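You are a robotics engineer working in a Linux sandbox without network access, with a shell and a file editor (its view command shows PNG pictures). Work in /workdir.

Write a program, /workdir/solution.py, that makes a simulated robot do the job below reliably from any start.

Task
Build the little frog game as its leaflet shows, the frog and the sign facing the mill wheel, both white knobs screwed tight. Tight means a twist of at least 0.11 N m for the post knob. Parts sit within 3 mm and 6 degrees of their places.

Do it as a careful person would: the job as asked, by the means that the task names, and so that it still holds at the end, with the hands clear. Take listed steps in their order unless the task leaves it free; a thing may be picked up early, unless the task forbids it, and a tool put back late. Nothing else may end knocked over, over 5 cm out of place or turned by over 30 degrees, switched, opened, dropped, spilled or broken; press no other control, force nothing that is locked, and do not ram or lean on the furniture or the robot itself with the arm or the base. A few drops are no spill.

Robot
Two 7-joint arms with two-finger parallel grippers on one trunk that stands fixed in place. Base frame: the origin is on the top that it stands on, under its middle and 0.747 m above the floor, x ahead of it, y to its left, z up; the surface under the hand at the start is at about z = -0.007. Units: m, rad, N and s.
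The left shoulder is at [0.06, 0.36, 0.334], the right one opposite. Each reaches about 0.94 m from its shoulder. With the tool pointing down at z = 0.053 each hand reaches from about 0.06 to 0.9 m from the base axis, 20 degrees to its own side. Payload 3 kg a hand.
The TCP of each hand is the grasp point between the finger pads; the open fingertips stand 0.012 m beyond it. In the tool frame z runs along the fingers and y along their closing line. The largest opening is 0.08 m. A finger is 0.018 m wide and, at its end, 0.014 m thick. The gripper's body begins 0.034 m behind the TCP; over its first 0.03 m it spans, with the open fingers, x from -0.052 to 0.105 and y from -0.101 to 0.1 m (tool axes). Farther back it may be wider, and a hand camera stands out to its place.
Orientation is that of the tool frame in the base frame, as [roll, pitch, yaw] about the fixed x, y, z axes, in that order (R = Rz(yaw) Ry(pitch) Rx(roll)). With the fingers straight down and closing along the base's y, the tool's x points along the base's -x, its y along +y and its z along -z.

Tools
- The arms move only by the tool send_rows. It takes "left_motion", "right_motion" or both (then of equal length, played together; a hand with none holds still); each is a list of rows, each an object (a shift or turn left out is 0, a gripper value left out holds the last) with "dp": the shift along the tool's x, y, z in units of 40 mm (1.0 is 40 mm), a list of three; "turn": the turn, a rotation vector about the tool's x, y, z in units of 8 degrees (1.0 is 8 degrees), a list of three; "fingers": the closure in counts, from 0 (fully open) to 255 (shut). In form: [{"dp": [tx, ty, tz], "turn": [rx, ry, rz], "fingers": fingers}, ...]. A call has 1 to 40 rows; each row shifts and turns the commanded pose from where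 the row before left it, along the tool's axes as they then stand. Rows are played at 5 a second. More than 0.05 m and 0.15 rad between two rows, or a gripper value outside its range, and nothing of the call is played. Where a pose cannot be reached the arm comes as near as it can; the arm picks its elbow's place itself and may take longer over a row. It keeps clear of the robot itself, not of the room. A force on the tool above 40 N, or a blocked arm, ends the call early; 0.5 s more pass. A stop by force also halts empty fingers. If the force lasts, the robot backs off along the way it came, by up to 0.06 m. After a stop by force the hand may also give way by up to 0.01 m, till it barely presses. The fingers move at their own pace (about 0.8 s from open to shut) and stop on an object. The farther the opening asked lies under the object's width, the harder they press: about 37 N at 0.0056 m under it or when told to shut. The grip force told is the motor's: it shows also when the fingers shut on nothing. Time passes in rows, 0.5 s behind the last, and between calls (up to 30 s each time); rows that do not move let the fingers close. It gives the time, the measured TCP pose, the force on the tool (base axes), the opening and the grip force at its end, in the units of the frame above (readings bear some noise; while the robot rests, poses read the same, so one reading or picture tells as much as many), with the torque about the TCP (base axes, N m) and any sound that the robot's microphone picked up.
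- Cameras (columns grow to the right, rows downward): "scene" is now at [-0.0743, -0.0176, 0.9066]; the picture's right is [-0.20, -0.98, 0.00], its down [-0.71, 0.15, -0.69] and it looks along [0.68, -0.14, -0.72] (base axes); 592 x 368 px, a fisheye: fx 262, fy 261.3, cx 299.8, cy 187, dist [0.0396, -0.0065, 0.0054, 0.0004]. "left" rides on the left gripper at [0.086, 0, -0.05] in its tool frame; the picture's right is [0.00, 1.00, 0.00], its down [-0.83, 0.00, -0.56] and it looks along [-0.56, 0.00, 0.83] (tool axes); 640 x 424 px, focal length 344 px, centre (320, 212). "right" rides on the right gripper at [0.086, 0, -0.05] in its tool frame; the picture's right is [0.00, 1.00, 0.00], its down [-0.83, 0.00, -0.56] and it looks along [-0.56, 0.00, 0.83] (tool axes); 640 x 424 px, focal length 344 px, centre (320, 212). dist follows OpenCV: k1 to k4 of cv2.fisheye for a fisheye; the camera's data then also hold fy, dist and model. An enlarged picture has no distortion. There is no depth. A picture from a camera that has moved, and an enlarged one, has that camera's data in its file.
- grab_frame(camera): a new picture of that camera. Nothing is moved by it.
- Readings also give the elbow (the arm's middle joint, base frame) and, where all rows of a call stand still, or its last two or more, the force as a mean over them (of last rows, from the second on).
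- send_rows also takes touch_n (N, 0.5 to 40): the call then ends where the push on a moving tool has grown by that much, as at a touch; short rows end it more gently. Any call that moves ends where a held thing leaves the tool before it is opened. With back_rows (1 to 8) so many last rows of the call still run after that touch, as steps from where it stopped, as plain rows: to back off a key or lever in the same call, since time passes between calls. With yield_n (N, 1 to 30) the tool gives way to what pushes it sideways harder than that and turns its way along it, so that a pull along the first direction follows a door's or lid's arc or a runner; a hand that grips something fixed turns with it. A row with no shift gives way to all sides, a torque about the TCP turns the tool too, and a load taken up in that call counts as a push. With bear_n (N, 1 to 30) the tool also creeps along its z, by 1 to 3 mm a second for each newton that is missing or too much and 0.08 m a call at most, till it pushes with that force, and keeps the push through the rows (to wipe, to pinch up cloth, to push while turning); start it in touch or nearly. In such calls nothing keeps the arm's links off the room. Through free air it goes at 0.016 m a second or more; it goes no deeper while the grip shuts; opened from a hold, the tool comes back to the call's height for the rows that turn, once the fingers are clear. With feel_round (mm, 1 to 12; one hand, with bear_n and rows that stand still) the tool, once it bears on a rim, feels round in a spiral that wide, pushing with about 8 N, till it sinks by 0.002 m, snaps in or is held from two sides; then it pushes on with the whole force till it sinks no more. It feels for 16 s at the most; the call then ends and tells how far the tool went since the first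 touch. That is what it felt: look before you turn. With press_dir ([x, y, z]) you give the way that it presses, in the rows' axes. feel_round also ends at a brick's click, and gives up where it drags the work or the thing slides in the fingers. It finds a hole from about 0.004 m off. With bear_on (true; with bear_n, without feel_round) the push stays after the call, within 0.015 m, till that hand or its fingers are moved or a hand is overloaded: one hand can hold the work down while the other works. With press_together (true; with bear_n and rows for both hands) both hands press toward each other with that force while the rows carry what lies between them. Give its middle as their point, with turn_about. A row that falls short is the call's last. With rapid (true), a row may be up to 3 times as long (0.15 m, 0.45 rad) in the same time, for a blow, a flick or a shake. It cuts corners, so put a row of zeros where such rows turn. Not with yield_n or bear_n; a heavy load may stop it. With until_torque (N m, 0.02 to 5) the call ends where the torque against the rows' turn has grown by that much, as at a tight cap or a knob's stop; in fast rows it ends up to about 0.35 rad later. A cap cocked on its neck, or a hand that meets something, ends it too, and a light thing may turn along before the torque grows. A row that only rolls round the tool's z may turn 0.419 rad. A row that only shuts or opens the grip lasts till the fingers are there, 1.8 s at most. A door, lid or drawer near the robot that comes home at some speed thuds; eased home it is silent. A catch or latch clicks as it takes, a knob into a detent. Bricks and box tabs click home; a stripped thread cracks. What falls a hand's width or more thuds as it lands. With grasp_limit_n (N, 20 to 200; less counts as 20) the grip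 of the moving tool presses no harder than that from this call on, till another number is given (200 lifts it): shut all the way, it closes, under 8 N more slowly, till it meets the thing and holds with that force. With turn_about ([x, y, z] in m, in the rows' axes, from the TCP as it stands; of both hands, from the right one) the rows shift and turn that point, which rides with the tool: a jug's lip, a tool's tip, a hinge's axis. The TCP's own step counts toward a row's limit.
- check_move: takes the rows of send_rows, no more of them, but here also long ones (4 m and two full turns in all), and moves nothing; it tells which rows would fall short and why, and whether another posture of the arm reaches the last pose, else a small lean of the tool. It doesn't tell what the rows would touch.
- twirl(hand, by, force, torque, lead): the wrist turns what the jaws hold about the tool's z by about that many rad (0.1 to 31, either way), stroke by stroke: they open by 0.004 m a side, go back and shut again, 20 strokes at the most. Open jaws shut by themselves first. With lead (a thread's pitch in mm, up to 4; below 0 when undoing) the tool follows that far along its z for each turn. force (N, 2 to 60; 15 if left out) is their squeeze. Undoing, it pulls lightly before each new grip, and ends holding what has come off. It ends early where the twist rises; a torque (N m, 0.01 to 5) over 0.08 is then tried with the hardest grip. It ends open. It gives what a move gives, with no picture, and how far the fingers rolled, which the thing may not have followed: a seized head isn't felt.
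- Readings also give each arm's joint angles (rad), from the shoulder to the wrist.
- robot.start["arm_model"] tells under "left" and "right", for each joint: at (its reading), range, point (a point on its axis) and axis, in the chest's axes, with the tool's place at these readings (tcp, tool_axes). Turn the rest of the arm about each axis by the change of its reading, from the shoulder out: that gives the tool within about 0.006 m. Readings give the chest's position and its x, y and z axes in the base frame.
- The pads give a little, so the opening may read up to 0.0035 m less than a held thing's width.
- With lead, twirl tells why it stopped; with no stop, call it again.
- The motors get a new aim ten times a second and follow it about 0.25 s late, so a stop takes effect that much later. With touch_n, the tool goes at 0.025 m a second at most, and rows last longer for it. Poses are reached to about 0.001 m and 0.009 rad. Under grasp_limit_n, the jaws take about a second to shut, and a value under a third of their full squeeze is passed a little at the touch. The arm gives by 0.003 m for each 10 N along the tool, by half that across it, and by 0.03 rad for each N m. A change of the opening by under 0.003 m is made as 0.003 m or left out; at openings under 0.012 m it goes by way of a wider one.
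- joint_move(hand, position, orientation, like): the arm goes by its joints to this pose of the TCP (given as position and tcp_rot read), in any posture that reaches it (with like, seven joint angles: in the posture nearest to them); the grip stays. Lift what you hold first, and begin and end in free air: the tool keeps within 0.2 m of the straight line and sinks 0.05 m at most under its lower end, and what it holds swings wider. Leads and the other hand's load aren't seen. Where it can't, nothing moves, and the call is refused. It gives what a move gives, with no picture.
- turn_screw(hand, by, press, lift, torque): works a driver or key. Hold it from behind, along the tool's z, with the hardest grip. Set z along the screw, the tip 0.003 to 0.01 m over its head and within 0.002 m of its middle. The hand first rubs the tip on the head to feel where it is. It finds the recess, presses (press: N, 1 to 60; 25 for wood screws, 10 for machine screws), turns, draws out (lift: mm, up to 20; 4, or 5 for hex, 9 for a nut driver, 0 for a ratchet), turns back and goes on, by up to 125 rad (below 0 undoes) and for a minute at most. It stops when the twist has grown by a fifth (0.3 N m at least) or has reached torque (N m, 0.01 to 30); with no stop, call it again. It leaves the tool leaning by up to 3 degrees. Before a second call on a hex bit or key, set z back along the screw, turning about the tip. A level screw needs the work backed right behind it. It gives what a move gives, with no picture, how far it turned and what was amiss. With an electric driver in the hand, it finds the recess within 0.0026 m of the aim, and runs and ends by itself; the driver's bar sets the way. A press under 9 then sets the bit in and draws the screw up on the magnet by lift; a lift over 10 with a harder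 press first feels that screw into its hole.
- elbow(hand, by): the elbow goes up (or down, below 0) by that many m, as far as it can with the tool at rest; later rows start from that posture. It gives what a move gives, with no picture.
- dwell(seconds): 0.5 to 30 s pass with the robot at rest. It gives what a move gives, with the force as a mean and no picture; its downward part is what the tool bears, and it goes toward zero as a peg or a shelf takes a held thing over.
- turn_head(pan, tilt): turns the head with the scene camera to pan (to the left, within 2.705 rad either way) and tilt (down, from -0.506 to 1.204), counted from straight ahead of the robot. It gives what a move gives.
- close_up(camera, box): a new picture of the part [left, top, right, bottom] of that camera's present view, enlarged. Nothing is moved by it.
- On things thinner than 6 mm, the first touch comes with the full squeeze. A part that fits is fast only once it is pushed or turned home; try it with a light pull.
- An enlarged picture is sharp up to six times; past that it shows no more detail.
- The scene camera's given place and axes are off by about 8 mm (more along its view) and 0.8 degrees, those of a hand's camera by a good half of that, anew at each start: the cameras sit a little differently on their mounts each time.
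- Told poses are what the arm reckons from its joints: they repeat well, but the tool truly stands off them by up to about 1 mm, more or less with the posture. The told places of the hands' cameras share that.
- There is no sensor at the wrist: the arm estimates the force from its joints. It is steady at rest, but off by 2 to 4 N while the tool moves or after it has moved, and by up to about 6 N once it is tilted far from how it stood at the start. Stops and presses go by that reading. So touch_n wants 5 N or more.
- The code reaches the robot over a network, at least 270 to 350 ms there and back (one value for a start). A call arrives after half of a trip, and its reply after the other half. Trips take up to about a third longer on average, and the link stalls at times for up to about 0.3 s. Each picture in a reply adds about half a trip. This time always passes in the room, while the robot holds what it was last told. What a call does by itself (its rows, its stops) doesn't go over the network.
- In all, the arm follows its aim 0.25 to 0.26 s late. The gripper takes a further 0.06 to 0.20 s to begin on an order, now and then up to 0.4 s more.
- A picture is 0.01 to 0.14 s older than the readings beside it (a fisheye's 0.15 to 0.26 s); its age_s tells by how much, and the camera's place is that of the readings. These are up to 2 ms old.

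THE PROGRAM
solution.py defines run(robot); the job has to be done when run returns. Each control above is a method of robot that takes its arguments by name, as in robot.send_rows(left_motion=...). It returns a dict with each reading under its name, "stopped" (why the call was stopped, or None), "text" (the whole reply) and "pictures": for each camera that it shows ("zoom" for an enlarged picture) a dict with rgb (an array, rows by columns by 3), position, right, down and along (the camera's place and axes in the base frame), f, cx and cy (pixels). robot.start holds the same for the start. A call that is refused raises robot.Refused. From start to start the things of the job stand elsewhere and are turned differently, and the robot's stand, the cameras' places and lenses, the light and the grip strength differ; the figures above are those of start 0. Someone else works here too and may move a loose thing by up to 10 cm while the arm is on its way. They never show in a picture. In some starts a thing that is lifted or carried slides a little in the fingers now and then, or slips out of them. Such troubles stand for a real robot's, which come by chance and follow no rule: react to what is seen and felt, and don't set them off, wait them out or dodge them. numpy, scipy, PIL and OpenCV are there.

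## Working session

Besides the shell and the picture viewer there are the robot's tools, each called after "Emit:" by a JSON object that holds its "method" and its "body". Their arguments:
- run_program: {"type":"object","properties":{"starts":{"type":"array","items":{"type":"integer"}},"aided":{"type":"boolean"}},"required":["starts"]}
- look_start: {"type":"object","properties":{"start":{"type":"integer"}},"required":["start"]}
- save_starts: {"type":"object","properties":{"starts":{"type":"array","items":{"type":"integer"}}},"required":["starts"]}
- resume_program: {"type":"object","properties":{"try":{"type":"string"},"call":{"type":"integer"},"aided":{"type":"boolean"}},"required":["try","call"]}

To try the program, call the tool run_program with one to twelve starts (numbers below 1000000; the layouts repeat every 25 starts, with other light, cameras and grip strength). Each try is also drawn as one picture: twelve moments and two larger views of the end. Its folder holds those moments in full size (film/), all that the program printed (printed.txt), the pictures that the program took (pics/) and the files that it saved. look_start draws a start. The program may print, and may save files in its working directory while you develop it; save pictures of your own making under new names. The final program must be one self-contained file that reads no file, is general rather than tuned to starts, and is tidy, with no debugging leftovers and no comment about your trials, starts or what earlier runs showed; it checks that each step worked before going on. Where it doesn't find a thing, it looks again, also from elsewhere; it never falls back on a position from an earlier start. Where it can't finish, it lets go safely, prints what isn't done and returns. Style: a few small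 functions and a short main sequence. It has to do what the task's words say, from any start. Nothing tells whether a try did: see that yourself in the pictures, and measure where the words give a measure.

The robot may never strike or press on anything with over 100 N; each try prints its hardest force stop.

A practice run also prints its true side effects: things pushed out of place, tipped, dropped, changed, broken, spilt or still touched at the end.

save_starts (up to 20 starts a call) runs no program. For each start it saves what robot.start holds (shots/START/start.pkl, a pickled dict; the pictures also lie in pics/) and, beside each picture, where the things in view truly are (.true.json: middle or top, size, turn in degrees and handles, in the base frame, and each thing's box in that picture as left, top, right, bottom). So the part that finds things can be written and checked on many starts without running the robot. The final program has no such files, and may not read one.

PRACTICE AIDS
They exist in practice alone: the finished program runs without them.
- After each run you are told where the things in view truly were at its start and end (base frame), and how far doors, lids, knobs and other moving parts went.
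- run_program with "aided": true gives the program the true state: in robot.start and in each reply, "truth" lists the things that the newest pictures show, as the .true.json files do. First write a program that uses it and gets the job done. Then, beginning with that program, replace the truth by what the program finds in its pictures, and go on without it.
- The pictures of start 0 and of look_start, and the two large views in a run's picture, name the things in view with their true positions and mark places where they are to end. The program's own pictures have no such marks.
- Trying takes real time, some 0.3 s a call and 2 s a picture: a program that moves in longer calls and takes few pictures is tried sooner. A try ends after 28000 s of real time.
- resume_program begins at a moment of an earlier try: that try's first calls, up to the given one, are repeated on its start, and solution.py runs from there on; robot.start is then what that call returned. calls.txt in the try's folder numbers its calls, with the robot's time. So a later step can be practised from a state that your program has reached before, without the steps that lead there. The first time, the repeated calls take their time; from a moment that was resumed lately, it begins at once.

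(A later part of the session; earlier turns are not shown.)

```bash
cd /workdir && cat src/a_geom.py src/b_shapes.py src/e_arm.py
```

```text
"""Builds the little frog game: frog, mill wheel, bridges, side panels, sign, sun and knobs.

Every thing is modelled as a few convex pieces. Their outlines are matched to the pictures to
find the things, and their surfaces are used to pick grips and paths that touch nothing else.
Poses are 4 x 4 matrices in metres; shapes are written down in millimetres.
"""
import functools
import itertools
from dataclasses import dataclass, replace

import cv2
import numpy as np
from scipy.optimize import least_squares
from scipy.spatial import ConvexHull, cKDTree
from scipy.spatial.transform import Rotation

MM = 0.001
COLOURS = ["yellow", "white", "green", "red", "pale", "plain"]


# ---------------------------------------------------------------- poses

def frame(position=(0, 0, 0), axes=np.eye(3)):
    pose = np.eye(4)
    pose[:3, :3], pose[:3, 3] = axes, position
    return pose


def shift(x=0.0, y=0.0, z=0.0):
    return frame((x, y, z))


def turn(axis, degrees):
    return frame(axes=Rotation.from_euler(axis, degrees, degrees=True).as_matrix())


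def inv(pose):
    return frame(-pose[:3, :3].T @ pose[:3, 3], pose[:3, :3].T)


def apply(pose, points):
    return np.asarray(points) @ pose[:3, :3].T + pose[:3, 3]


def twist(six):
    """The pose made of a shift and a rotation vector."""
    return frame(six[:3], Rotation.from_rotvec(six[3:]).as_matrix())


def untwist(pose):
    return np.r_[pose[:3, 3], Rotation.from_matrix(pose[:3, :3]).as_rotvec()]


def at_height(pose, height):
    """The pose raised to at least that height."""
    return shift(z=max(0.0, height - pose[2, 3])) @ pose


def apart(first, second):
    return np.linalg.norm(first[:3, 3] - second[:3, 3])


def angle_between(first, second):
    return np.degrees(np.arccos(np.clip((np.sum(first[:3, :3] * second[:3, :3]) - 1) / 2, -1, 1)))


def heading(pose):
    return np.degrees(np.arctan2(pose[1, 0], pose[0, 0]))


def slant(pose):
    """The angle between a pose's z axis and straight up."""
    return np.degrees(np.arccos(np.clip(pose[2, 2], -1, 1)))


def unit(vectors):
    return vectors / (np.linalg.norm(vectors, axis=-1, keepdims=True) + 1e-12)


def square_to(vector, axis):
    """The direction nearest to the vector's that is square to the axis."""
    return unit(vector - vector @ unit(axis) * unit(axis))


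def spanned(x, z):
    """The axes that have x exactly and z as nearly as can be."""
    return np.column_stack([unit(x), unit(np.cross(z, x)), square_to(z, x)])


# ---------------------------------------------------------------- shapes

def box(xs, ys, zs):
    """The corners of a box; a single number stands for a span that wide about zero."""
    spans = [(-s / 2, s / 2) if np.isscalar(s) else s for s in (xs, ys, zs)]
    return np.array(list(itertools.product(*spans)), float)


def lathe(profile, sides=20):
    """Points of a round body about z, from pairs of radius and height."""
    angles = np.arange(sides) * 2 * np.pi / sides
    return np.array([(r * np.cos(a), r * np.sin(a), z) for r, z in profile for a in angles])


def ball(radii, sides=12):
    rises = np.linspace(-1.45, 1.45, sides // 2 + 1)
    return lathe(list(zip(np.cos(rises), np.sin(rises))), sides) * radii


def mirrored(*pieces):
    return [piece * (side, 1, 1) for piece in pieces for side in (1, -1)]


def edge_samples(hull, spacing):
    """Rows of point, direction and the two faces' normals along the edges of a convex piece."""
    rows = []
    for face, neighbours in enumerate(hull.neighbors):
        for corner, other in enumerate(neighbours):
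            normals = hull.equations[[face, other], :3]
            if other > face and normals[0] @ normals[1] < 0.9999:
                a, b = hull.points[np.delete(hull.simplices[face], corner)]
                count = max(1, round(np.linalg.norm(b - a) / spacing))
                points = a + np.outer((np.arange(count) + 0.5) / count, b - a)
                rows.append(np.c_[points, np.tile(np.r_[unit(b - a), normals.ravel()], (count, 1))])
    return np.vstack(rows).reshape(-1, 4, 3)


def surface_samples(hull, spacing):
    points = []
    for a, b, c in hull.points[hull.simplices]:
        count = int(np.linalg.norm([b - a, c - a, c - b], axis=1).max() / spacing) + 1
        i, j = np.triu_indices(count + 1)
        points.append(a + np.outer(i / count, b - a) + np.outer(1 - j / count, c - a))
    points = np.vstack(points)
    cells = np.round(points / spacing * 2)
    return np.vstack([hull.points, points[np.unique(cells, axis=0, return_index=True)[1]]])


class Shape:
    """A rigid body made of convex pieces, listed by their colour; a turned one is round about z."""

    def __init__(self, spacing=2, turned=False, **coloured):
        pieces = [(COLOURS.index(name), ConvexHull(points * MM))
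                  for name, group in coloured.items() for points in group]
        self.colours = np.array([colour for colour, _ in pieces])
        self.hulls = [hull for _, hull in pieces]
        edges = [edge_samples(hull, spacing * MM) for hull in self.hulls]
        self.edges = np.vstack(edges)
        self.edge_colours = np.repeat(self.colours, [len(rows) for rows in edges])
        self.planes = np.vstack([hull.equations for hull in self.hulls]).astype(np.float32)
        self.first_planes = np.cumsum([0] + [len(hull.equations) for hull in self.hulls[:-1]])
        self.cloud = np.vstack([surface_samples(hull, 2.5 * spacing * MM) for hull in self.hulls])
        self.bounds = np.array([self.cloud.min(0), self.cloud.max(0)])
        self.middle = self.bounds.mean(0)
        self.radius = np.linalg.norm(self.cloud - self.middle, axis=1).max()
        self.core = self.hulls[0].points.mean(0)
        self.turned = turned
        self.grain = max(3 * MM, self.radius / 16)

    def hits(self, pose, eye, rays):
        """How far each ray from the eye runs till it meets the body, and the colour there."""
        eye, rays = apply(inv(pose), eye), rays @ pose[:3, :3]
        distance, colour = np.full(len(rays), np.inf), np.full(len(rays), -1)
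        near = np.linalg.norm(np.cross(self.middle - eye, rays), axis=1) < self.radius
        if near.any():
            slope = rays[near].astype(np.float32) @ self.planes[:, :3].T
            slope[slope == 0] = 1e-9
            cut = -(self.planes @ np.append(eye, 1)).astype(np.float32) / slope
            enter = np.maximum.reduceat(np.where(slope < 0, cut, 0), self.first_planes, axis=1)
            leave = np.minimum.reduceat(np.where(slope > 0, cut, 9), self.first_planes, axis=1)
            enter[(enter >= leave) | (enter <= 0)] = np.inf
            distance[near], colour[near] = enter.min(1), self.colours[enter.argmin(1)]
        return distance, np.where(np.isfinite(distance), colour, -1)


DECK = 60


def case_shape():
    low, tall = (DECK, DECK + 41.7), (DECK, DECK + 99.8)
    lips = [box(3.6, (9, 16.1), low) + (118 + side, -108, 0) for side in (7.4, -7.4)]
    lips += [lip * (1, -1, 1) for lip in lips]
    lips += [box((101.9, 109), 3.6, tall) + (0, 108 + side, 0) for side in (7.4, -7.4)]
    posts = [box(18.3, 18.3, low) + (118, -108, 0), box(18.3, 18.3, tall) + (118, 108, 0)]
    prong = np.vstack([box(5, (3.1, 7.9), (22, 26)), box(5, (5.2, 7.9), (23, 29.2))])
    brass = mirrored(box((20.6, 23.6), (5.4, 64.6), (0, 6)),
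                     *[lathe([(6.5, 0), (6.5, 12)]) + (x, -55, 0) for x in (47, 93)],
                     *[piece + (21, -55, 0) for piece in (box(5, 15.8, (0, 22)), prong, prong * (1, -1, 1))])
    brass += [box(47.2, (5.4, 8.4), (0, 6)), box(47.2, (61.6, 64.6), (0, 6))]
    return Shape(green=[box(259.7, 239.7, (DECK - 9.5, DECK))],
                 red=[box(255.8, 235.8, (0, DECK - 9.5))] + mirrored(*posts, *lips),
                 yellow=[piece + (0, 0, DECK) for piece in brass],
                 plain=mirrored(lathe([(3, DECK + 100), (3, DECK + 111.5)], 8) + (118, 108, 0)))


def frog_shape():
    base = np.vstack([box(37.6, 49.2, (0, 8.2)), box(40, 51.6, (1.2, 8.2))])
    jaws = [apply(turn("x", -24), box(27.2, (-10.7, 8), 4.7)) + (0, -17, 41.7),
            box(26.4, (-28.2, -9), (22.7, 27.4))]
    limbs = mirrored(ball(4.8) + (9, -14.7, 48.2), ball((6.2, 12.8, 9.7)) + (14, 11, 16.8),
                     apply(turn("x", -20), box(4, 5, 18)) + (14, -17.5, 16.2))
    return Shape(yellow=[base, ball((18.2, 21.2, 18), 20) + (0, 3.2, 25.2), *jaws, *limbs],
                 plain=[box(22, (-21, -10), (27, 39))])


def wheel_shape():
    hub, axle = (apply(turn("y", 90), lathe([(r, -half), (r, half)], 12)) for r, half in ((4, 17.5), (2.5, 27)))
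    return Shape(yellow=[box(29.9, 37.7, 3), box(29.9, 3, 37.7), hub], plain=[axle])


def bridge_shape():
    ribs = [box((x, x), 14, (-9, 0)) + (0, 0, 40.8 - 8 * (x / 28) ** 2) for x in np.linspace(-28, 28, 7)]
    legs = mirrored(lathe([(2.2, 0), (3, 1.5), (3, 30)], 12) + (23, 0, 0))
    return Shape(yellow=[np.vstack(ribs[k:k + 2]) for k in (2, 3, 1, 4, 0, 5)] + legs)


def sun_shape():
    ray = np.vstack([box(11.3, 8, 42.1), box(1.8, 8, 51.7)])
    return Shape(yellow=[apply(turn("y", angle), ray) + (0, 0, 40) for angle in range(0, 180, 30)]
                 + [box(16, 6, (0, 25))])


def panel(length, height):
    return np.vstack([box(length, 10, (1.4, height - 1.4)), box(length - 2.8, 7.2, (0, height))])


def board_shape():
    holders = mirrored(box(5, 16, (9, 38)) + (21, -5, 0),
                       *[lathe([(7, 9), (7, 19)], 12) + (x, -71, 0) for x in (32, 78)])
    return Shape(3, pale=[box(210, 200, (0, 9))], plain=holders + [box(24, 14, (9, 21)) + (55, 65, 0)])


def rack_shape():
    clips = [box(24, 6, (9, 23)) + (65, slot + side, 0) for slot in (-60, 0, 60) for side in (9, -9)]
    return Shape(3, pale=[box(230, 170, (0, 9))], plain=mirrored(*clips))


def leaflet_shape():
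    return Shape(4, white=[apply(turn("x", -28), box(420, (0, 3), (0, 300)))])


@functools.cache
def hand_boxes(opening):
    """Low and high corners of the fingers, palm, camera and wrist, in the tool's frame."""
    finger = [box(18, (0, 14), (-7, 12)), box(20, (7, 21), (-16, -6)), box(22, (10, 26), (-35, -16))]
    body = [box(40, 202, (-110, -34)), box((-52, -20), 36, (-88, -50)), box((70, 108), 26, (-95, -54)),
            box((20, 70), 12, (-110, -72)), box(130, 130, (-290, -108))]
    pieces = mirrored(*[piece[:, (1, 0, 2)] + (opening / MM / 2, 0, 0) for piece in finger])
    return np.sort([piece[:, (1, 0, 2)] for piece in pieces] + body, axis=1)[:, (0, -1)] * MM


@functools.cache
def hand_shape(opening_mm):
    return Shape(4, plain=[box(*corners.T / MM) for corners in hand_boxes(opening_mm * MM)])


FOREARM = Shape(20, plain=[box((-55, 400), 190, 120)])
FAR = 30 * MM


def gap_to(cloud, pose, boxes):
    """How far boxes at that pose stay from the points."""
    local = apply(inv(pose), cloud)
    local = local[((local > boxes.min((0, 1)) - FAR) & (local < boxes.max((0, 1)) + FAR)).all(1), None]
    return np.maximum(boxes[:, 0] - local, local - boxes[:, 1]).max(2).min(initial=FAR)


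# ---------------------------------------------------------------- kinds of things and their grips

X, Y, Z = np.eye(3)


@dataclass(eq=False)
class Grip:
    """The tool's pose in a part's frame and the width it meets; a final grip can put the part in its seat."""
    pose: np.ndarray
    width: float
    cost: float
    final: bool = True
    play: float = 4.5 * MM


def grips(point, closing, approach, width, pitches, cost=0.0, depths=(3,), final=True, aside=0):
    """Tool poses in a part's frame; the pinched point lies a depth beyond the TCP, and maybe aside of it."""
    axes = np.column_stack([np.cross(closing, approach), closing, approach])
    return [Grip(frame(np.multiply(point, MM), axes) @ turn("y", pitch)
                 @ shift(aside * np.sign(pitch) * MM, 0, -depth * MM) @ turn("z", flip),
                 width * MM, cost + 0.03 * depth, final)
            for pitch, flip, depth in itertools.product(pitches, (0, 180), depths)]


def all_round(some, twins):
    return [replace(grip, pose=twin @ grip.pose) for twin in twins for grip in some]


@dataclass(eq=False)
class Kind:
    """What is known of a sort of thing.

    twins: moves that leave it as it is. look_alikes: moves that may go unnoticed at a glance.
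    usual and fallen: directions in it that may point down. entry: how deep it goes into its seat.
    rigid: along which of its axes it has a place; it may spin about a single one.
    """
    name: str
    shape: Shape
    grips: tuple = ()
    twins: tuple = (np.eye(4),)
    look_alikes: tuple = (np.eye(4),)
    usual: tuple = (-Z,)
    fallen: tuple = ()
    entry: float = 0.0
    rigid: tuple = (1, 1, 1)

    def __post_init__(self):
        behind_the_fingers = hand_boxes(0)[6:]
        self.grips = [grip for grip in self.grips if gap_to(self.shape.cloud, grip.pose, behind_the_fingers) > MM]


BOTH_WAYS = (np.eye(4), turn("z", 180))
EITHER_EDGE = (np.eye(4), shift(z=40 * MM) @ turn("x", 180))
ROLLS = [turn("x", angle) for angle in range(0, 360, 45)]
SPINS = [turn("z", angle) for angle in range(0, 360, 15)]
LEANS = range(-45, 46, 15)
HALF_ROUND = range(-90, 91, 15)
AROUND = range(-180, 180, 15)

CASE = Kind("case", case_shape())
BOARD = Kind("figure board", board_shape())
RACK = Kind("panel rack", rack_shape())
LEAFLET = Kind("leaflet", leaflet_shape())
FROG = Kind(
    "frog", frog_shape(), entry=6 * MM, look_alikes=BOTH_WAYS,
    grips=grips((0, 9, 17), X, -Z, 39.5, AROUND, 0, (4.5, 7)) + grips((0, -2, 25), Y, -Z, 53, AROUND, 0.4, (3, 8))
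    + [grip for x in (-10, 0, 10) for grip in grips((x, 0, 4), Y, Z, 52, AROUND, 0.7, final=False)],
    fallen=[(0.4, 0, -1), (-0.4, 0, -1), (0, 0.4, -1), (0, -0.4, -1), X, -X, Y, -Y, (0, 0.35, 1)])
WHEEL = Kind(
    "mill wheel", wheel_shape(), entry=9.5 * MM, rigid=(1, 0, 0),
    twins=[a @ b for a in BOTH_WAYS for b in ROLLS], look_alikes=[turn("x", angle) for angle in (-15, 15, 45)],
    grips=all_round(grips((0, 0, 15), Y, -Z, 3, LEANS), ROLLS[::2])
    + all_round(grips((0, 0, 12.3), Y, -Z, 28.8, LEANS, 1.2, (0,)), ROLLS[1::2])
    + grips((0, 0, 0), X, -Z, 54, AROUND, 3),
    usual=[(0, 0.27, -1)], fallen=[-Z, (0, 1, -1), (0.84, 0, -0.54), (0.74, 0.47, -0.47)])
BRIDGE = Kind(
    "bridge", bridge_shape(), entry=12 * MM, twins=BOTH_WAYS,
    grips=grips((0, 0, 35), Y, -Z, 14, HALF_ROUND, 0, (3, 6))
    + all_round(grips((17, 0, 33), Y, -Z, 14, HALF_ROUND, 0.5), BOTH_WAYS)
    + grips((0, 0, 35), Y, Z, 14, (0,), 0.5, final=False)
    + grips((0, 0, 28.5), X, -Z, 56, AROUND, 0.4, (3, 7), final=False)
    + all_round(grips((0, 0, 28.5), X, Y, 56, (30, 45), 0.3, (8, 10), False, aside=5), BOTH_WAYS)
    + grips((0, 0, 36.3), Z, Y, 9, AROUND, 0.6, (3, 7, 11), final=False)
    + all_round(grips((23, 0, 12), X, Y, 6, AROUND, 3, (3, 8), final=False), BOTH_WAYS),
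    usual=[-Z, Y], fallen=[(0.25, 0, -1), (0.3, 1, 0), (-0.3, 1, 0), (0, 1, 0.4), (0, 1, -0.4), Z])
SIDE = Kind(
    "side panel", Shape(yellow=[panel(193.7, 40)]), entry=42 * MM,
    twins=[a @ b for a in BOTH_WAYS for b in EITHER_EDGE],
    grips=all_round([grip for x in range(-45, 46, 15)
                     for grip in grips((x, 0, 30), Y, -Z, 10, LEANS, (x / 20) ** 2)
                     + grips((x, 0, 35), Y, -Z, 10, (0,), 1.5 + (x / 20) ** 2)
                     + grips((x, 0, 20), Z, Y, 40, (0,), (x / 20) ** 2, (3, 9, 11), final=False)], EITHER_EDGE),
    fallen=[Y])
SIGN = Kind(
    "sign", Shape(yellow=[panel(212.8, 98), box(22, 12, (98, 110))]), entry=100 * MM,
    grips=grips((0, 0, 102), Y, -Z, 12, LEANS)
    + all_round(grips((23, 0, 88), Y, -Z, 10, LEANS, 2)
                + grips((0, 0, 104), X, Y, 22, (-45, -30), 0, (8, 10), aside=6), BOTH_WAYS),
    fallen=[Y])
SUN = Kind(
    "sun", sun_shape(), entry=12 * MM, twins=BOTH_WAYS,
    grips=grips((0, 0, 40), Y, -Z, 8, HALF_ROUND, -0.3, (13, 22))
    + all_round(grips((0, 0, 40), X, Y, 51.7, LEANS, 0.5, (10,), aside=7.5), BOTH_WAYS),
    fallen=[Y, (0, 1, 0.3), (0, 1, -0.3)])
FROM_THE_TOP = all_round(grips((0, 0, 18), Y, -Z, 32, (0,), 0, (6,)), SPINS[:12])
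KNOB = Kind(
    "knob", Shape(turned=True, white=[lathe([(16, 0), (16, 21.7), (13.3, 26), (7, 30.4), (1, 32)], 24)]),
    entry=11.5 * MM, twins=SPINS[::2], rigid=(0, 0, 1),
    grips=FROM_THE_TOP + all_round(grips((0, 0, 14), Y, -Z, 32, set(AROUND) - {0}, 0.3), SPINS[:12]),
    usual=[(0, 0.2, -1)], fallen=[(0, 0.5, -1), Y, (0, 0.5, 1)])


def corners(kind):
    return box(*kind.shape.bounds.T) * kind.rigid


def misfit(kind, pose, goal):
    """How far the corners of a thing are from where they would be at the goal."""
    return min(np.linalg.norm(apply(pose, corners(kind)) - apply(goal @ twin, corners(kind)), axis=1).max()
               for twin in kind.twins)


@dataclass(eq=False)
class Thing:
    kind: Kind
    pose: np.ndarray = None
    lost_at: np.ndarray = None

    @property
    def middle(self):
        return apply(self.pose, self.kind.shape.middle)

    def lose(self):
        self.lost_at, self.pose = self.middle, None


@dataclass(eq=False)
class Seat:
    """Where on another thing, its anchor, a part of some kind belongs, and the part that sits there."""
    kind: Kind
    anchor: Thing
    place: np.ndarray
    part: Thing = None
    tries: int = 0

    @property
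    def goal(self):
        return self.anchor.pose @ self.place


def leaflet_seats(case, sign):
    """The seats in the order in which the leaflet fills them."""
    def on_deck(kind, x, y, z=0.0, yaw=0):
        return Seat(kind, case, shift(x * MM, y * MM, (DECK + z) * MM) @ turn("z", yaw))

    return [on_deck(FROG, 0, 35), on_deck(WHEEL, 0, -55, 22.4),
            on_deck(BRIDGE, 70, -55), on_deck(BRIDGE, -70, -55),
            on_deck(SIDE, 118, 0, yaw=90), on_deck(SIDE, -118, 0, yaw=90),
            on_deck(SIGN, 0, 108), Seat(SUN, sign, shift(z=98 * MM)),
            on_deck(KNOB, 118, 108, 100), on_deck(KNOB, -118, 108, 100)]


# ---------------------------------------------------------------- cameras and arms

DOWN = turn("y", 180)
FLANGE = (0, 0, -0.21)
UPPER_ARM, LOWER_ARM = 0.327, 0.393
PARKED_JOINTS = [-0.75, -0.4, 0.0, 2.2, 0.15, 1.5, -2.35]


def tool_pose(position, yaw, tilt=0.0):
    return shift(*position) @ turn("z", yaw) @ DOWN @ turn("y", tilt)


def told_pose(picture):
    axes = np.column_stack([picture["right"], picture["down"], picture["along"]])
    return frame(picture["position"], Rotation.from_matrix(axes).as_matrix())


class Arm:
    """One arm: where it is, where it was told to be, and how to get it elsewhere."""

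    def __init__(self, robot, name):
        self.robot, self.name = robot, name
        self.side = 1 if name == "left" else -1
        self.shoulder = np.add(robot.start["arm_model"][name]["point"][1], robot.start["chest position"])
        self.park = tool_pose((0.38, 0.6 * self.side, 0.44), -90 * self.side, -13)
        self.load = self.grip = None
        self.start_afresh(robot.start)

    def read(self, reply):
        axes = Rotation.from_euler("xyz", reply[self.name + "_tcp_rot"]).as_matrix()
        self.tool = frame(reply[self.name + "_position"], axes)
        self.opening = reply[self.name + "_grip_width"]
        self.elbow = np.array(reply[self.name + "_elbow"])
        self.joints = np.array(reply[self.name + "_joint angles"])
        if self.load:
            self.load.pose = self.tool @ inv(self.grip.pose)

    def follow(self, reply):
        """Takes in a reply and tells whether the aim was reached; the readings scatter about the aim."""
        before = self.tool
        self.read(reply)
        miss = untwist(inv(self.aim) @ self.tool)
        if reply["stopped"] or np.linalg.norm(miss[:3]) > 10 * MM or np.linalg.norm(miss[3:]) > 0.03:
            self.start_afresh(reply)
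            return False
        drift = (apart(before, self.tool) / 0.12) ** 2 + 0.02, 0.01
        self.trust = 1 / (1 / self.trust + drift + ("out of reach" in reply["text"])) + 1
        self.aim = self.aim @ twist(miss / np.repeat(self.trust, 3))
        return True

    def start_afresh(self, reply):
        self.read(reply)
        self.aim, self.trust = self.tool, np.ones(2)

    def wrist_middle(self, pose):
        return np.arctan2(*(pose[:3, 3] - self.shoulder)[1::-1]) - self.side * np.pi / 4

    def coordinates(self, pose):
        """Position, lean and wrist turn of a pose; the turn is counted within the wrist's range."""
        axis = np.cross((0, 0, -1), pose[:3, 2])
        lean = unit(axis) * np.arctan2(np.linalg.norm(axis), -pose[2, 2])
        level = Rotation.from_rotvec(-lean).apply(-pose[:3, 0])
        middle = self.wrist_middle(pose)
        yaw = middle + (np.arctan2(level[1], level[0]) - middle + np.pi) % (2 * np.pi) - np.pi
        return np.r_[pose[:3, 3], lean, yaw]

    def outstretch(self, pose):
        """The level line from the shoulder to the flange."""
        return (apply(pose, FLANGE) - self.shoulder) * (1, 1, 0)

    def strain(self, pose):
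        """Grows toward the ends of the arm's reach and of the wrist's range, and near the robot itself."""
        line = self.outstretch(pose)
        reach, to_other = np.linalg.norm([line, line + self.shoulder * (0, 2, 0)], axis=1)
        wrist = self.coordinates(pose)[6] - self.wrist_middle(pose)
        cramped = np.maximum(0, [0.335 - reach, reach - 0.727, 0.262 - to_other, 0.14 - line[0]]) / 0.035
        return ((reach - 0.5) / 0.25) ** 4 + (wrist / 2.5) ** 4 + np.sum(cramped ** 3)

    def posture(self, tool):
        """Where wrist and elbow are for a pose of the tool, with the elbow as high as it goes."""
        flange, elbow = apply(tool, FLANGE), self.shoulder + UPPER_ARM * Z
        for _ in range(3):
            offset = 0.088 * square_to(elbow - flange, tool[:3, 2])
            wrist = flange + offset * np.sign(offset @ (self.shoulder - flange))
            line = wrist - self.shoulder
            along = min(UPPER_ARM, (UPPER_ARM ** 2 - LOWER_ARM ** 2 + line @ line) / (2 * np.linalg.norm(line)))
            elbow = self.shoulder + along * unit(line) + np.sqrt(UPPER_ARM ** 2 - along ** 2) * square_to(Z, line)
        return wrist, elbow

    def forearm(self, tool):
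        wrist, elbow = self.posture(tool)
        return frame(wrist, spanned(elbow - wrist, Z)) @ shift(y=0.04 * self.side)

    def raise_elbow(self):
        if np.linalg.norm(self.posture(self.tool)[1] - self.elbow) > 0.05:
            self.follow(self.robot.elbow(hand=self.name, by=0.2))

    def untangle(self):
        """Rises and parks by the joints, from wherever they have wandered."""
        self.move(at_height(self.aim, 0.4))
        angles = Rotation.from_matrix(self.park[:3, :3]).as_euler("xyz")
        self.start_afresh(self.robot.joint_move(hand=self.name, position=self.park[:3, 3].tolist(),
                                                orientation=angles.tolist(), like=PARKED_JOINTS))

    def between(self, poses, step=0.035, swing=0.13):
        """The poses passed on the way through the given ones, without the first."""
        passed = []
        for a, b in itertools.pairwise(map(self.coordinates, poses)):
            angle = np.linalg.norm((b - a)[3:6]) + abs(b[6] - a[6])
            count = int(max(np.linalg.norm((b - a)[:3]) / step, angle / swing)) + 1
            passed += [twist(c[:6]) @ turn("z", np.degrees(c[6])) @ DOWN for c in np.linspace(a, b, count + 1)[1:]]
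        return passed

    def rows(self, poses):
        steps = [untwist(inv(a) @ b) for a, b in itertools.pairwise([self.aim, *poses])]
        return {self.name + "_motion": [{"dp": (s[:3] / 0.04).tolist(), "turn": (np.degrees(s[3:]) / 8).tolist()}
                                        for s in steps]}

    def swing_round(self, start, end):
        """Poses on a way to the end that keeps the wrist well off the shoulder."""
        way = [start, *self.between([start, end], step=0.2, swing=0.7)]
        lines = np.array([self.outstretch(pose) for pose in way])
        reach = np.linalg.norm(lines, axis=1)
        lack = np.maximum(0, np.minimum(np.linspace(reach[0], reach[-1], len(way)), 0.38) - reach)
        return [frame(unit(line) * more) @ pose for pose, line, more in zip(way, lines, lack)][1:]

    def can_reach(self, *poses):
        way = [pose for leg in itertools.pairwise([self.aim, *poses]) for pose in self.swing_round(*leg)]
        try:
            return "fall short" not in self.robot.check_move(**self.rows(way))["text"]
        except self.robot.Refused:
            return False

    def move(self, *poses, step=0.035, **options):
        """Moves through the poses and tells whether the last one was reached."""
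        way = self.between([self.aim, *poses], step)
        for first in range(0, len(way), 40):
            part = way[first:first + 40]
            reply = self.robot.send_rows(**self.rows(part), **options)
            self.aim = part[-1]
            if not self.follow(reply):
                return False
        return True

    def fingers(self, opening):
        closure = round(255 * (1 - min(opening / 0.08, 1)))
        self.follow(self.robot.send_rows(**{self.name + "_motion": [{"fingers": closure}]}))

    def holds(self, grip):
        return self.opening > 0.8 * MM and abs(self.opening + 0.8 * MM - grip.width) < grip.play


class Bench:
    """The robot, its cameras' corrections and all that is known of the things on the table."""

    def __init__(self, robot):
        self.robot = robot
        self.arms = {name: Arm(robot, name) for name in ("left", "right")}
        self.lenses = dict(robot.start["pictures"])
        self.eyes = {name: inv(arm.tool) @ told_pose(self.lenses[name]) for name, arm in self.arms.items()}
        self.mounts = {name: np.eye(4) for name in self.lenses}
        self.case = Thing(CASE)
        self.parts = [Thing(kind) for kind in (SIGN, SIDE, SIDE, KNOB, KNOB, FROG, SUN, WHEEL, BRIDGE, BRIDGE)]
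        self.sign = self.parts[0]
        self.seats = leaflet_seats(self.case, self.sign)
        self.props, self.tried, self.mirages = [], [], []

    @property
    def table(self):
        return self.case.pose[2, 3]

    def other(self, arm):
        return self.arms["right" if arm.name == "left" else "left"]

    def things(self, *without):
        return [thing for thing in (self.case, *self.parts, *self.props)
                if thing.pose is not None and thing not in without]

    def loose(self):
        return [part for part in self.parts if all(seat.part is not part for seat in self.seats)]

    def empty_seats(self):
        return [seat for seat in self.seats if not seat.part]

    def bodies(self, *without):
        """The shapes and poses of all that can hide something."""
        bodies = [(thing.kind.shape, thing.pose) for thing in self.things(*without)]
        for arm in self.arms.values():
            bodies += [(hand_shape(round(arm.opening / MM)), arm.tool), (FOREARM, arm.forearm(arm.tool))]
        return bodies

    def cloud(self, *without):
        return np.vstack([apply(thing.pose, thing.kind.shape.cloud) for thing in self.things(*without)])

    def settled(self, kind, pose):
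        """The pose, set right on the table if it is nearly there."""
        gap = apply(pose, kind.shape.cloud)[:, 2].min() - self.table
        return shift(z=-gap) @ pose if gap < 3 * MM else pose

    def aimed(self, arm, point, yaw, tilt, distance):
        """The pose of the tool from which its camera looks at the point; at a yaw of 90 it looks inward."""
        tool = tool_pose((0, 0, 0), -arm.side * yaw, tilt)
        return frame(point - apply(tool @ self.eyes[arm.name], (0, -0.025, distance))) @ tool

    def look(self, camera, point, radius, doubt=0.3 * MM):
        """A new picture, enlarged to what lies within the radius of the point."""
        lens = self.lenses[camera]
        eye = self.arms[camera].tool @ self.eyes[camera] if camera in self.arms else told_pose(lens)
        local = apply(inv(eye @ self.mounts[camera]), point)
        off_axis = local[:2] / local[2]
        if "dist" in lens:
            off_axis = unit(off_axis) * np.arctan(np.linalg.norm(off_axis))
        size = np.array(lens["rgb"].shape[1::-1])
        half = lens["f"] * radius / local[2] * (np.ones(2) if "dist" in lens else size / size[1])
        half = np.clip(half, size / 12, size / 2)
        centre = np.clip(off_axis * lens["f"] + (lens["cx"], lens["cy"]), half, size - half)
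        corners = np.r_[centre - half, centre + half].round().astype(int).tolist()
        picture = self.robot.close_up(camera=camera, box=corners)["pictures"]["zoom"]
        return View(picture, told_pose(picture) @ self.mounts[camera], doubt)
```

```bash
cd /workdir && cat src/g_plan.py
```

```text
# ---------------------------------------------------------------- choosing grips and paths

STANDOFF = 45 * MM


@dataclass(eq=False)
class Hold:
    """An arm holding a part by a grip at a pose, and how wide the fingers may open there."""
    arm: Arm
    grip: Grip
    pose: np.ndarray
    opening: float
    cost: float

    @property
    def tool(self):
        return self.pose @ self.grip.pose


def total_cost(way):
    return sum(hold.cost for hold in way)


def clearance(bench, cloud, pose, boxes):
    """How far boxes at that pose stay from the points and from the table."""
    height = pose[2, 3] + (boxes * pose[2, :3]).min(1).sum(1).min() - bench.table
    return height if height < 0 else min(height, gap_to(cloud, pose, boxes))


def swept_hand(opening):
    """The room taken by a hand that comes and goes along its fingers."""
    return hand_boxes(opening) - [(0, 0, STANDOFF), (0, 0, 0)]


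def forearm_clear(cloud, arm, tool):
    return gap_to(cloud[cloud[:, 2] > tool[2, 3]], arm.forearm(tool), FOREARM.bounds[None]) > 10 * MM


def route(bench, arm, end):
    """The lowest way to the end on which the hand and its load pass well over everything."""
    load = arm.load
    cloud, hand = bench.cloud(load, bench.other(arm).load), hand_boxes(arm.opening)

    def clear(tool):
        return clearance(bench, cloud, tool, hand) > 0.02 and forearm_clear(cloud, arm, tool) and (
            not load or clearance(bench, cloud, tool @ inv(arm.grip.pose), load.kind.shape.bounds[None]) > 0.02)

    for height in np.arange(min(arm.aim[2, 3], end[2, 3], 0.4), 0.42, 0.02):
        bends = [at_height(arm.aim, height)]
        bends += arm.swing_round(bends[0], at_height(end, height))
        if all(map(clear, [*bends, *arm.between(bends, swing=0.25)])):
            break
    return [*bends, end]


def holds_at(bench, part, poses, grips, gaps=(10 * MM,), without=()):
    """The ways in which an arm can hold the part at one of the poses, the best first."""
    everything, found = bench.cloud(part, *without), []
    for pose in poses:
        cloud = everything[np.linalg.norm(everything - pose[:3, 3], axis=1) < 0.42]
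        for grip in grips:
            tool = pose @ grip.pose
            lean = 180 - slant(tool)
            if lean > 65:
                continue
            room, gap = max((min(clearance(bench, cloud, tool, swept_hand(grip.width + gap)), gap / 2), gap)
                            for gap in gaps)
            for arm in bench.arms.values():
                if room > 1.2 * MM and arm.strain(tool) < 6 and forearm_clear(cloud, arm, tool):
                    failures = sum(old.arm is arm and apart(old.tool, tool) < 0.012
                                   and angle_between(old.tool, tool) < 25 for old in bench.tried)
                    cost = grip.cost / 2 + (lean / 35) ** 2 + 5 * MM / room + arm.strain(tool) + failures
                    found.append(Hold(arm, grip, pose, grip.width + gap, cost))
    return sorted(found, key=lambda hold: hold.cost)


def stood_up(sign):
    """The poses through which the lying sign is tipped up on its lower edge."""
    tip = untwist(inv(sign.pose) @ frame(sign.pose[:3, 3], spanned(sign.pose[:3, 0], Z)))
    return [shift(z=5 * MM * share) @ sign.pose @ twist(tip * share) for share in np.linspace(0.1, 0.8, 8)]


def pick_ups(bench, part, grips=None, without=()):
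    picks = holds_at(bench, part, [part.pose], grips or part.kind.grips, (7 * MM, 11 * MM, 16 * MM), without)
    if part.kind is SIGN and slant(part.pose) > 30 and not grips:
        cloud = bench.cloud(part)
        picks = [pick for pick in picks if all(
            clearance(bench, cloud, pose @ pick.grip.pose, hand_boxes(pick.grip.width)) > MM for pose in stood_up(part))]
    return picks


def set_downs(bench, part, poses):
    return holds_at(bench, part, poses, [grip for grip in part.kind.grips if grip.final])


def reachable(way):
    """Whether each arm gets to its holds in turn."""
    for arm, holds in itertools.groupby(way, key=lambda hold: hold.arm):
        poses = []
        for hold in holds:
            above = at_height(hold.tool @ shift(z=-0.1), 0.22)
            poses += [above, hold.tool, above]
        if not arm.can_reach(*poses):
            return False
    return True


def best_way(ways):
    """The cheapest of the chains of holds that is in reach."""
    out_of_reach = set()
    hopeful = (way for way in sorted(ways, key=total_cost) if out_of_reach.isdisjoint(way))
    for way in itertools.islice(hopeful, 40):
        if reachable(way):
            return way
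        out_of_reach.add(next((hold for hold in way[:-1] if not reachable([hold])), way[-1]))
    return None


def direct_ways(picks, places):
    return [(pick, place) for pick in picks for place in places if pick.arm is place.arm and pick.grip is place.grip]


@functools.cache
def gap_between_hands(first, second):
    """How far two hands with these grips on one part stay from each other."""
    if not 60 < slant(inv(first.pose) @ second.pose) < 155:
        return 0.0
    a, b = first.pose[:3, :3].T, second.pose[:3, :3].T
    directions, spans = np.vstack([a, b, *unit(np.cross(a[:, None], b))]), []
    for grip in (first, second):
        along = swept_hand(grip.width + 12 * MM)[:, :, None] * (directions @ grip.pose[:3, :3])
        spans.append(np.sort(along, axis=1).sum(3) + directions @ grip.pose[:3, 3])
    return np.maximum(spans[0][:, :1] - spans[1][:, 1], spans[1][:, 0] - spans[0][:, 1:]).max(2).min()


def can_share(first, second):
    return gap_between_hands(first, second) > 8 * MM


def meetings(bench, part, giver, first, second):
    """The best pairs of holds over the case by which the giver's first grip passes to the other hand's second."""
    cloud, giving, taking, pairs = bench.cloud(part), first.pose[:3, 2], second.pose[:3, 2], []
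    cloud = cloud[cloud[:, 2] > bench.table + 0.07]
    level = turn("z", 90 * giver.side) @ inv(frame(axes=spanned(taking - giving, -taking - giving)))
    for height, yaw, roll in itertools.product((0.22, 0.28, 0.34), (0, -25, 25), (0, -25)):
        pose = shift(0.42, 0, height) @ turn("z", yaw) @ turn("y", roll) @ level @ frame(-first.pose[:3, 3])
        pair = [Hold(arm, grip, pose, grip.width + 12 * MM, 4 * height + 10 * MM / gap_between_hands(first, second))
                for arm, grip in ((giver, first), (bench.other(giver), second))]
        for hold in pair:
            hold.cost += hold.grip.cost / 4 + hold.arm.strain(hold.tool) + (2 - slant(hold.tool) / 90) ** 2
        if clearance(bench, cloud, pose, part.kind.shape.bounds[None]) > 0.025 and all(
                clearance(bench, cloud, hold.tool, swept_hand(0.08)) > 0.025 for hold in pair):
            pairs.append(pair)
    return sorted(pairs, key=total_cost)[:2]


def handover_ways(bench, part, picks, places, twice):
    """Ways on which the part changes hands: once, or there and back."""
    meet = functools.cache(functools.partial(meetings, bench, part))
    relays = functools.cache(lambda held: [grip for grip in part.kind.grips if can_share(held, grip)])
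    pairs = [(pick, place) for pick in picks for place in places if (pick.arm is place.arm) == twice]
    ways = []
    for pick, place in sorted(pairs, key=total_cost)[:5000]:
        first, last = pick.grip, place.grip
        if twice:
            usable = [grip for grip in relays(first) if can_share(grip, last)]
            usable.sort(key=lambda grip: grip.cost + 0.04 / min(gap_between_hands(first, grip),
                                                                gap_between_hands(grip, last)))
            ways += [(pick, *there, *back, place) for grip in usable[:6] for there in meet(pick.arm, first, grip)
                     for back in meet(bench.other(pick.arm), grip, last)]
        elif can_share(first, last):
            ways += [(pick, *pair, place) for pair in meet(pick.arm, first, last)]
        if len(ways) > (600 if twice else 120):
            break
    return ways


def rough_grips(part):
    """Grips from above right across a part, for one that lies at an odd angle."""
    shape, found = part.kind.shape, []
    for along, spin, pitch in itertools.product((0, -0.25, 0.25), SPINS, (0, -20, 20, -40, 40)):
        point = apply(part.pose, shape.middle + along * shape.bounds[1, 0] * X)
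        tool = inv(part.pose) @ frame(point) @ spin @ DOWN @ turn("y", pitch)
        points = apply(inv(tool), shape.cloud)
        between = points[abs(points[:, 0]) < 10 * MM]
        low, high = between.min(0), between.max(0)
        width, top = high[1] - low[1], between[[between[:, 1].argmin(), between[:, 1].argmax()], 2].mean()
        if width < 0.062:
            found += [Grip(tool @ shift(0, low[1] + width / 2, min(top - depth, low[2] + 0.025)), width,
                           4 * abs(along) + (width + depth) / 0.01, final=False, play=width)
                      for depth in (0, 4 * MM, 8 * MM)]
    return found


def free_places(bench, part, attitude, arms):
    """Poses on the bare table, not far from the part, with room all round for a hand."""
    cloud = bench.cloud(part)[::10]
    spots = np.mgrid[0.18:0.58:0.02, -0.5:0.51:0.02].reshape(2, -1).T + (0, bench.case.pose[1, 3])
    for arm in bench.arms.values():
        spots = spots[np.linalg.norm(spots - arm.shoulder[:2], axis=1) > 0.335]
    spots = spots[np.any([np.linalg.norm(spots - arm.shoulder[:2], axis=1) < 0.7 for arm in arms], axis=0)]
    attitude = frame(axes=attitude[:3, :3]) @ frame(-part.kind.shape.middle)
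    body = apply(attitude, part.kind.shape.cloud)
    low, tall = (cKDTree(points[:, :2]) for points in (cloud, cloud[cloud[:, 2] > bench.table + 0.04]))
    rated = []
    for spin in SPINS[::2]:
        footprint = spots[:, None] + apply(spin, body[::len(body) // 40])[:, :2]
        room = np.minimum(low.query(footprint)[0].min(1), tall.query(spots)[0] - 0.08)
        merit = np.minimum(room, 0.05) - 0.03 * np.linalg.norm(spots - part.middle[:2], axis=1)
        merit -= np.maximum(abs(footprint[..., 1] - bench.case.pose[1, 3]).max(1) - 0.54, 0)
        rated.append((merit.max(), shift(*spots[merit.argmax()], bench.table - body[:, 2].min()) @ spin @ attitude))
    best = max(merit for merit, _ in rated)
    return [pose for merit, pose in rated if merit > best - 0.02]


def way_to_stand_free(bench, part, picks):
    """How to stand the part up on the bare table, where it can be gripped anew."""
    handy = list(dict.fromkeys(pick.grip for pick in picks if slant(pick.grip.pose) > 125))[:40]
    places = free_places(bench, part, np.eye(4), bench.arms.values())
    return best_way(direct_ways(picks, holds_at(bench, part, places, handy)))


def way_to_lay_free(bench, part, picks):
    """How to get hold of the part anyhow."""
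    return best_way([[pick] for pick in picks + pick_ups(bench, part, rough_grips(part))])


def way_along_rack(bench):
    """How to set the sign aside in the rack, so that a hand gets at the panel in front of it."""
    sign, poses = bench.sign, []
    for rack in [prop for prop in bench.props if prop.kind is RACK]:
        along, across, _ = apply(inv(sign.pose), rack.pose[:3, 3])
        poses += [sign.pose @ shift(along + x, y) for y in (0, np.copysign(0.12, across)) for x in (0.098, -0.098)]
        poses = [pose for pose in poses if gap_to(bench.cloud(sign, rack), pose, SIGN.shape.bounds[None]) > 8 * MM]
    poses = [pose for pose in poses if apart(pose, sign.pose) > 0.02]
    return best_way(direct_ways(pick_ups(bench, sign), set_downs(bench, sign, poses[:1])))


def choose(bench, parts, places):
    """The part that is easiest to bring to one of the places, and the way, with few changes of hands."""
    picks = {part: pick_ups(bench, part) for part in parts}
    owner = {pick: part for part in parts for pick in picks[part]}
    ways = direct_ways(owner, places)
    for twice, limit in ((False, 10), (True, 15)):
        if way := best_way([way for way in ways if total_cost(way) < limit]):
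            return owner[way[0]], way
        ways = [way for way in ways if total_cost(way) >= limit]
        ways += [way for part in parts for way in handover_ways(bench, part, picks[part], places, twice)]
    way = best_way([way for way in ways if total_cost(way) < 26])
    return (owner[way[0]], way) if way else (max(parts, key=lambda part: len(picks[part])), None)


def finished_game(bench):
    """The parts as they will stand in the end."""
    sign = Thing(SIGN, next(seat.goal for seat in bench.seats if seat.kind is SIGN))
    return [Thing(seat.kind, seat.goal) for seat in leaflet_seats(bench.case, sign)]
```

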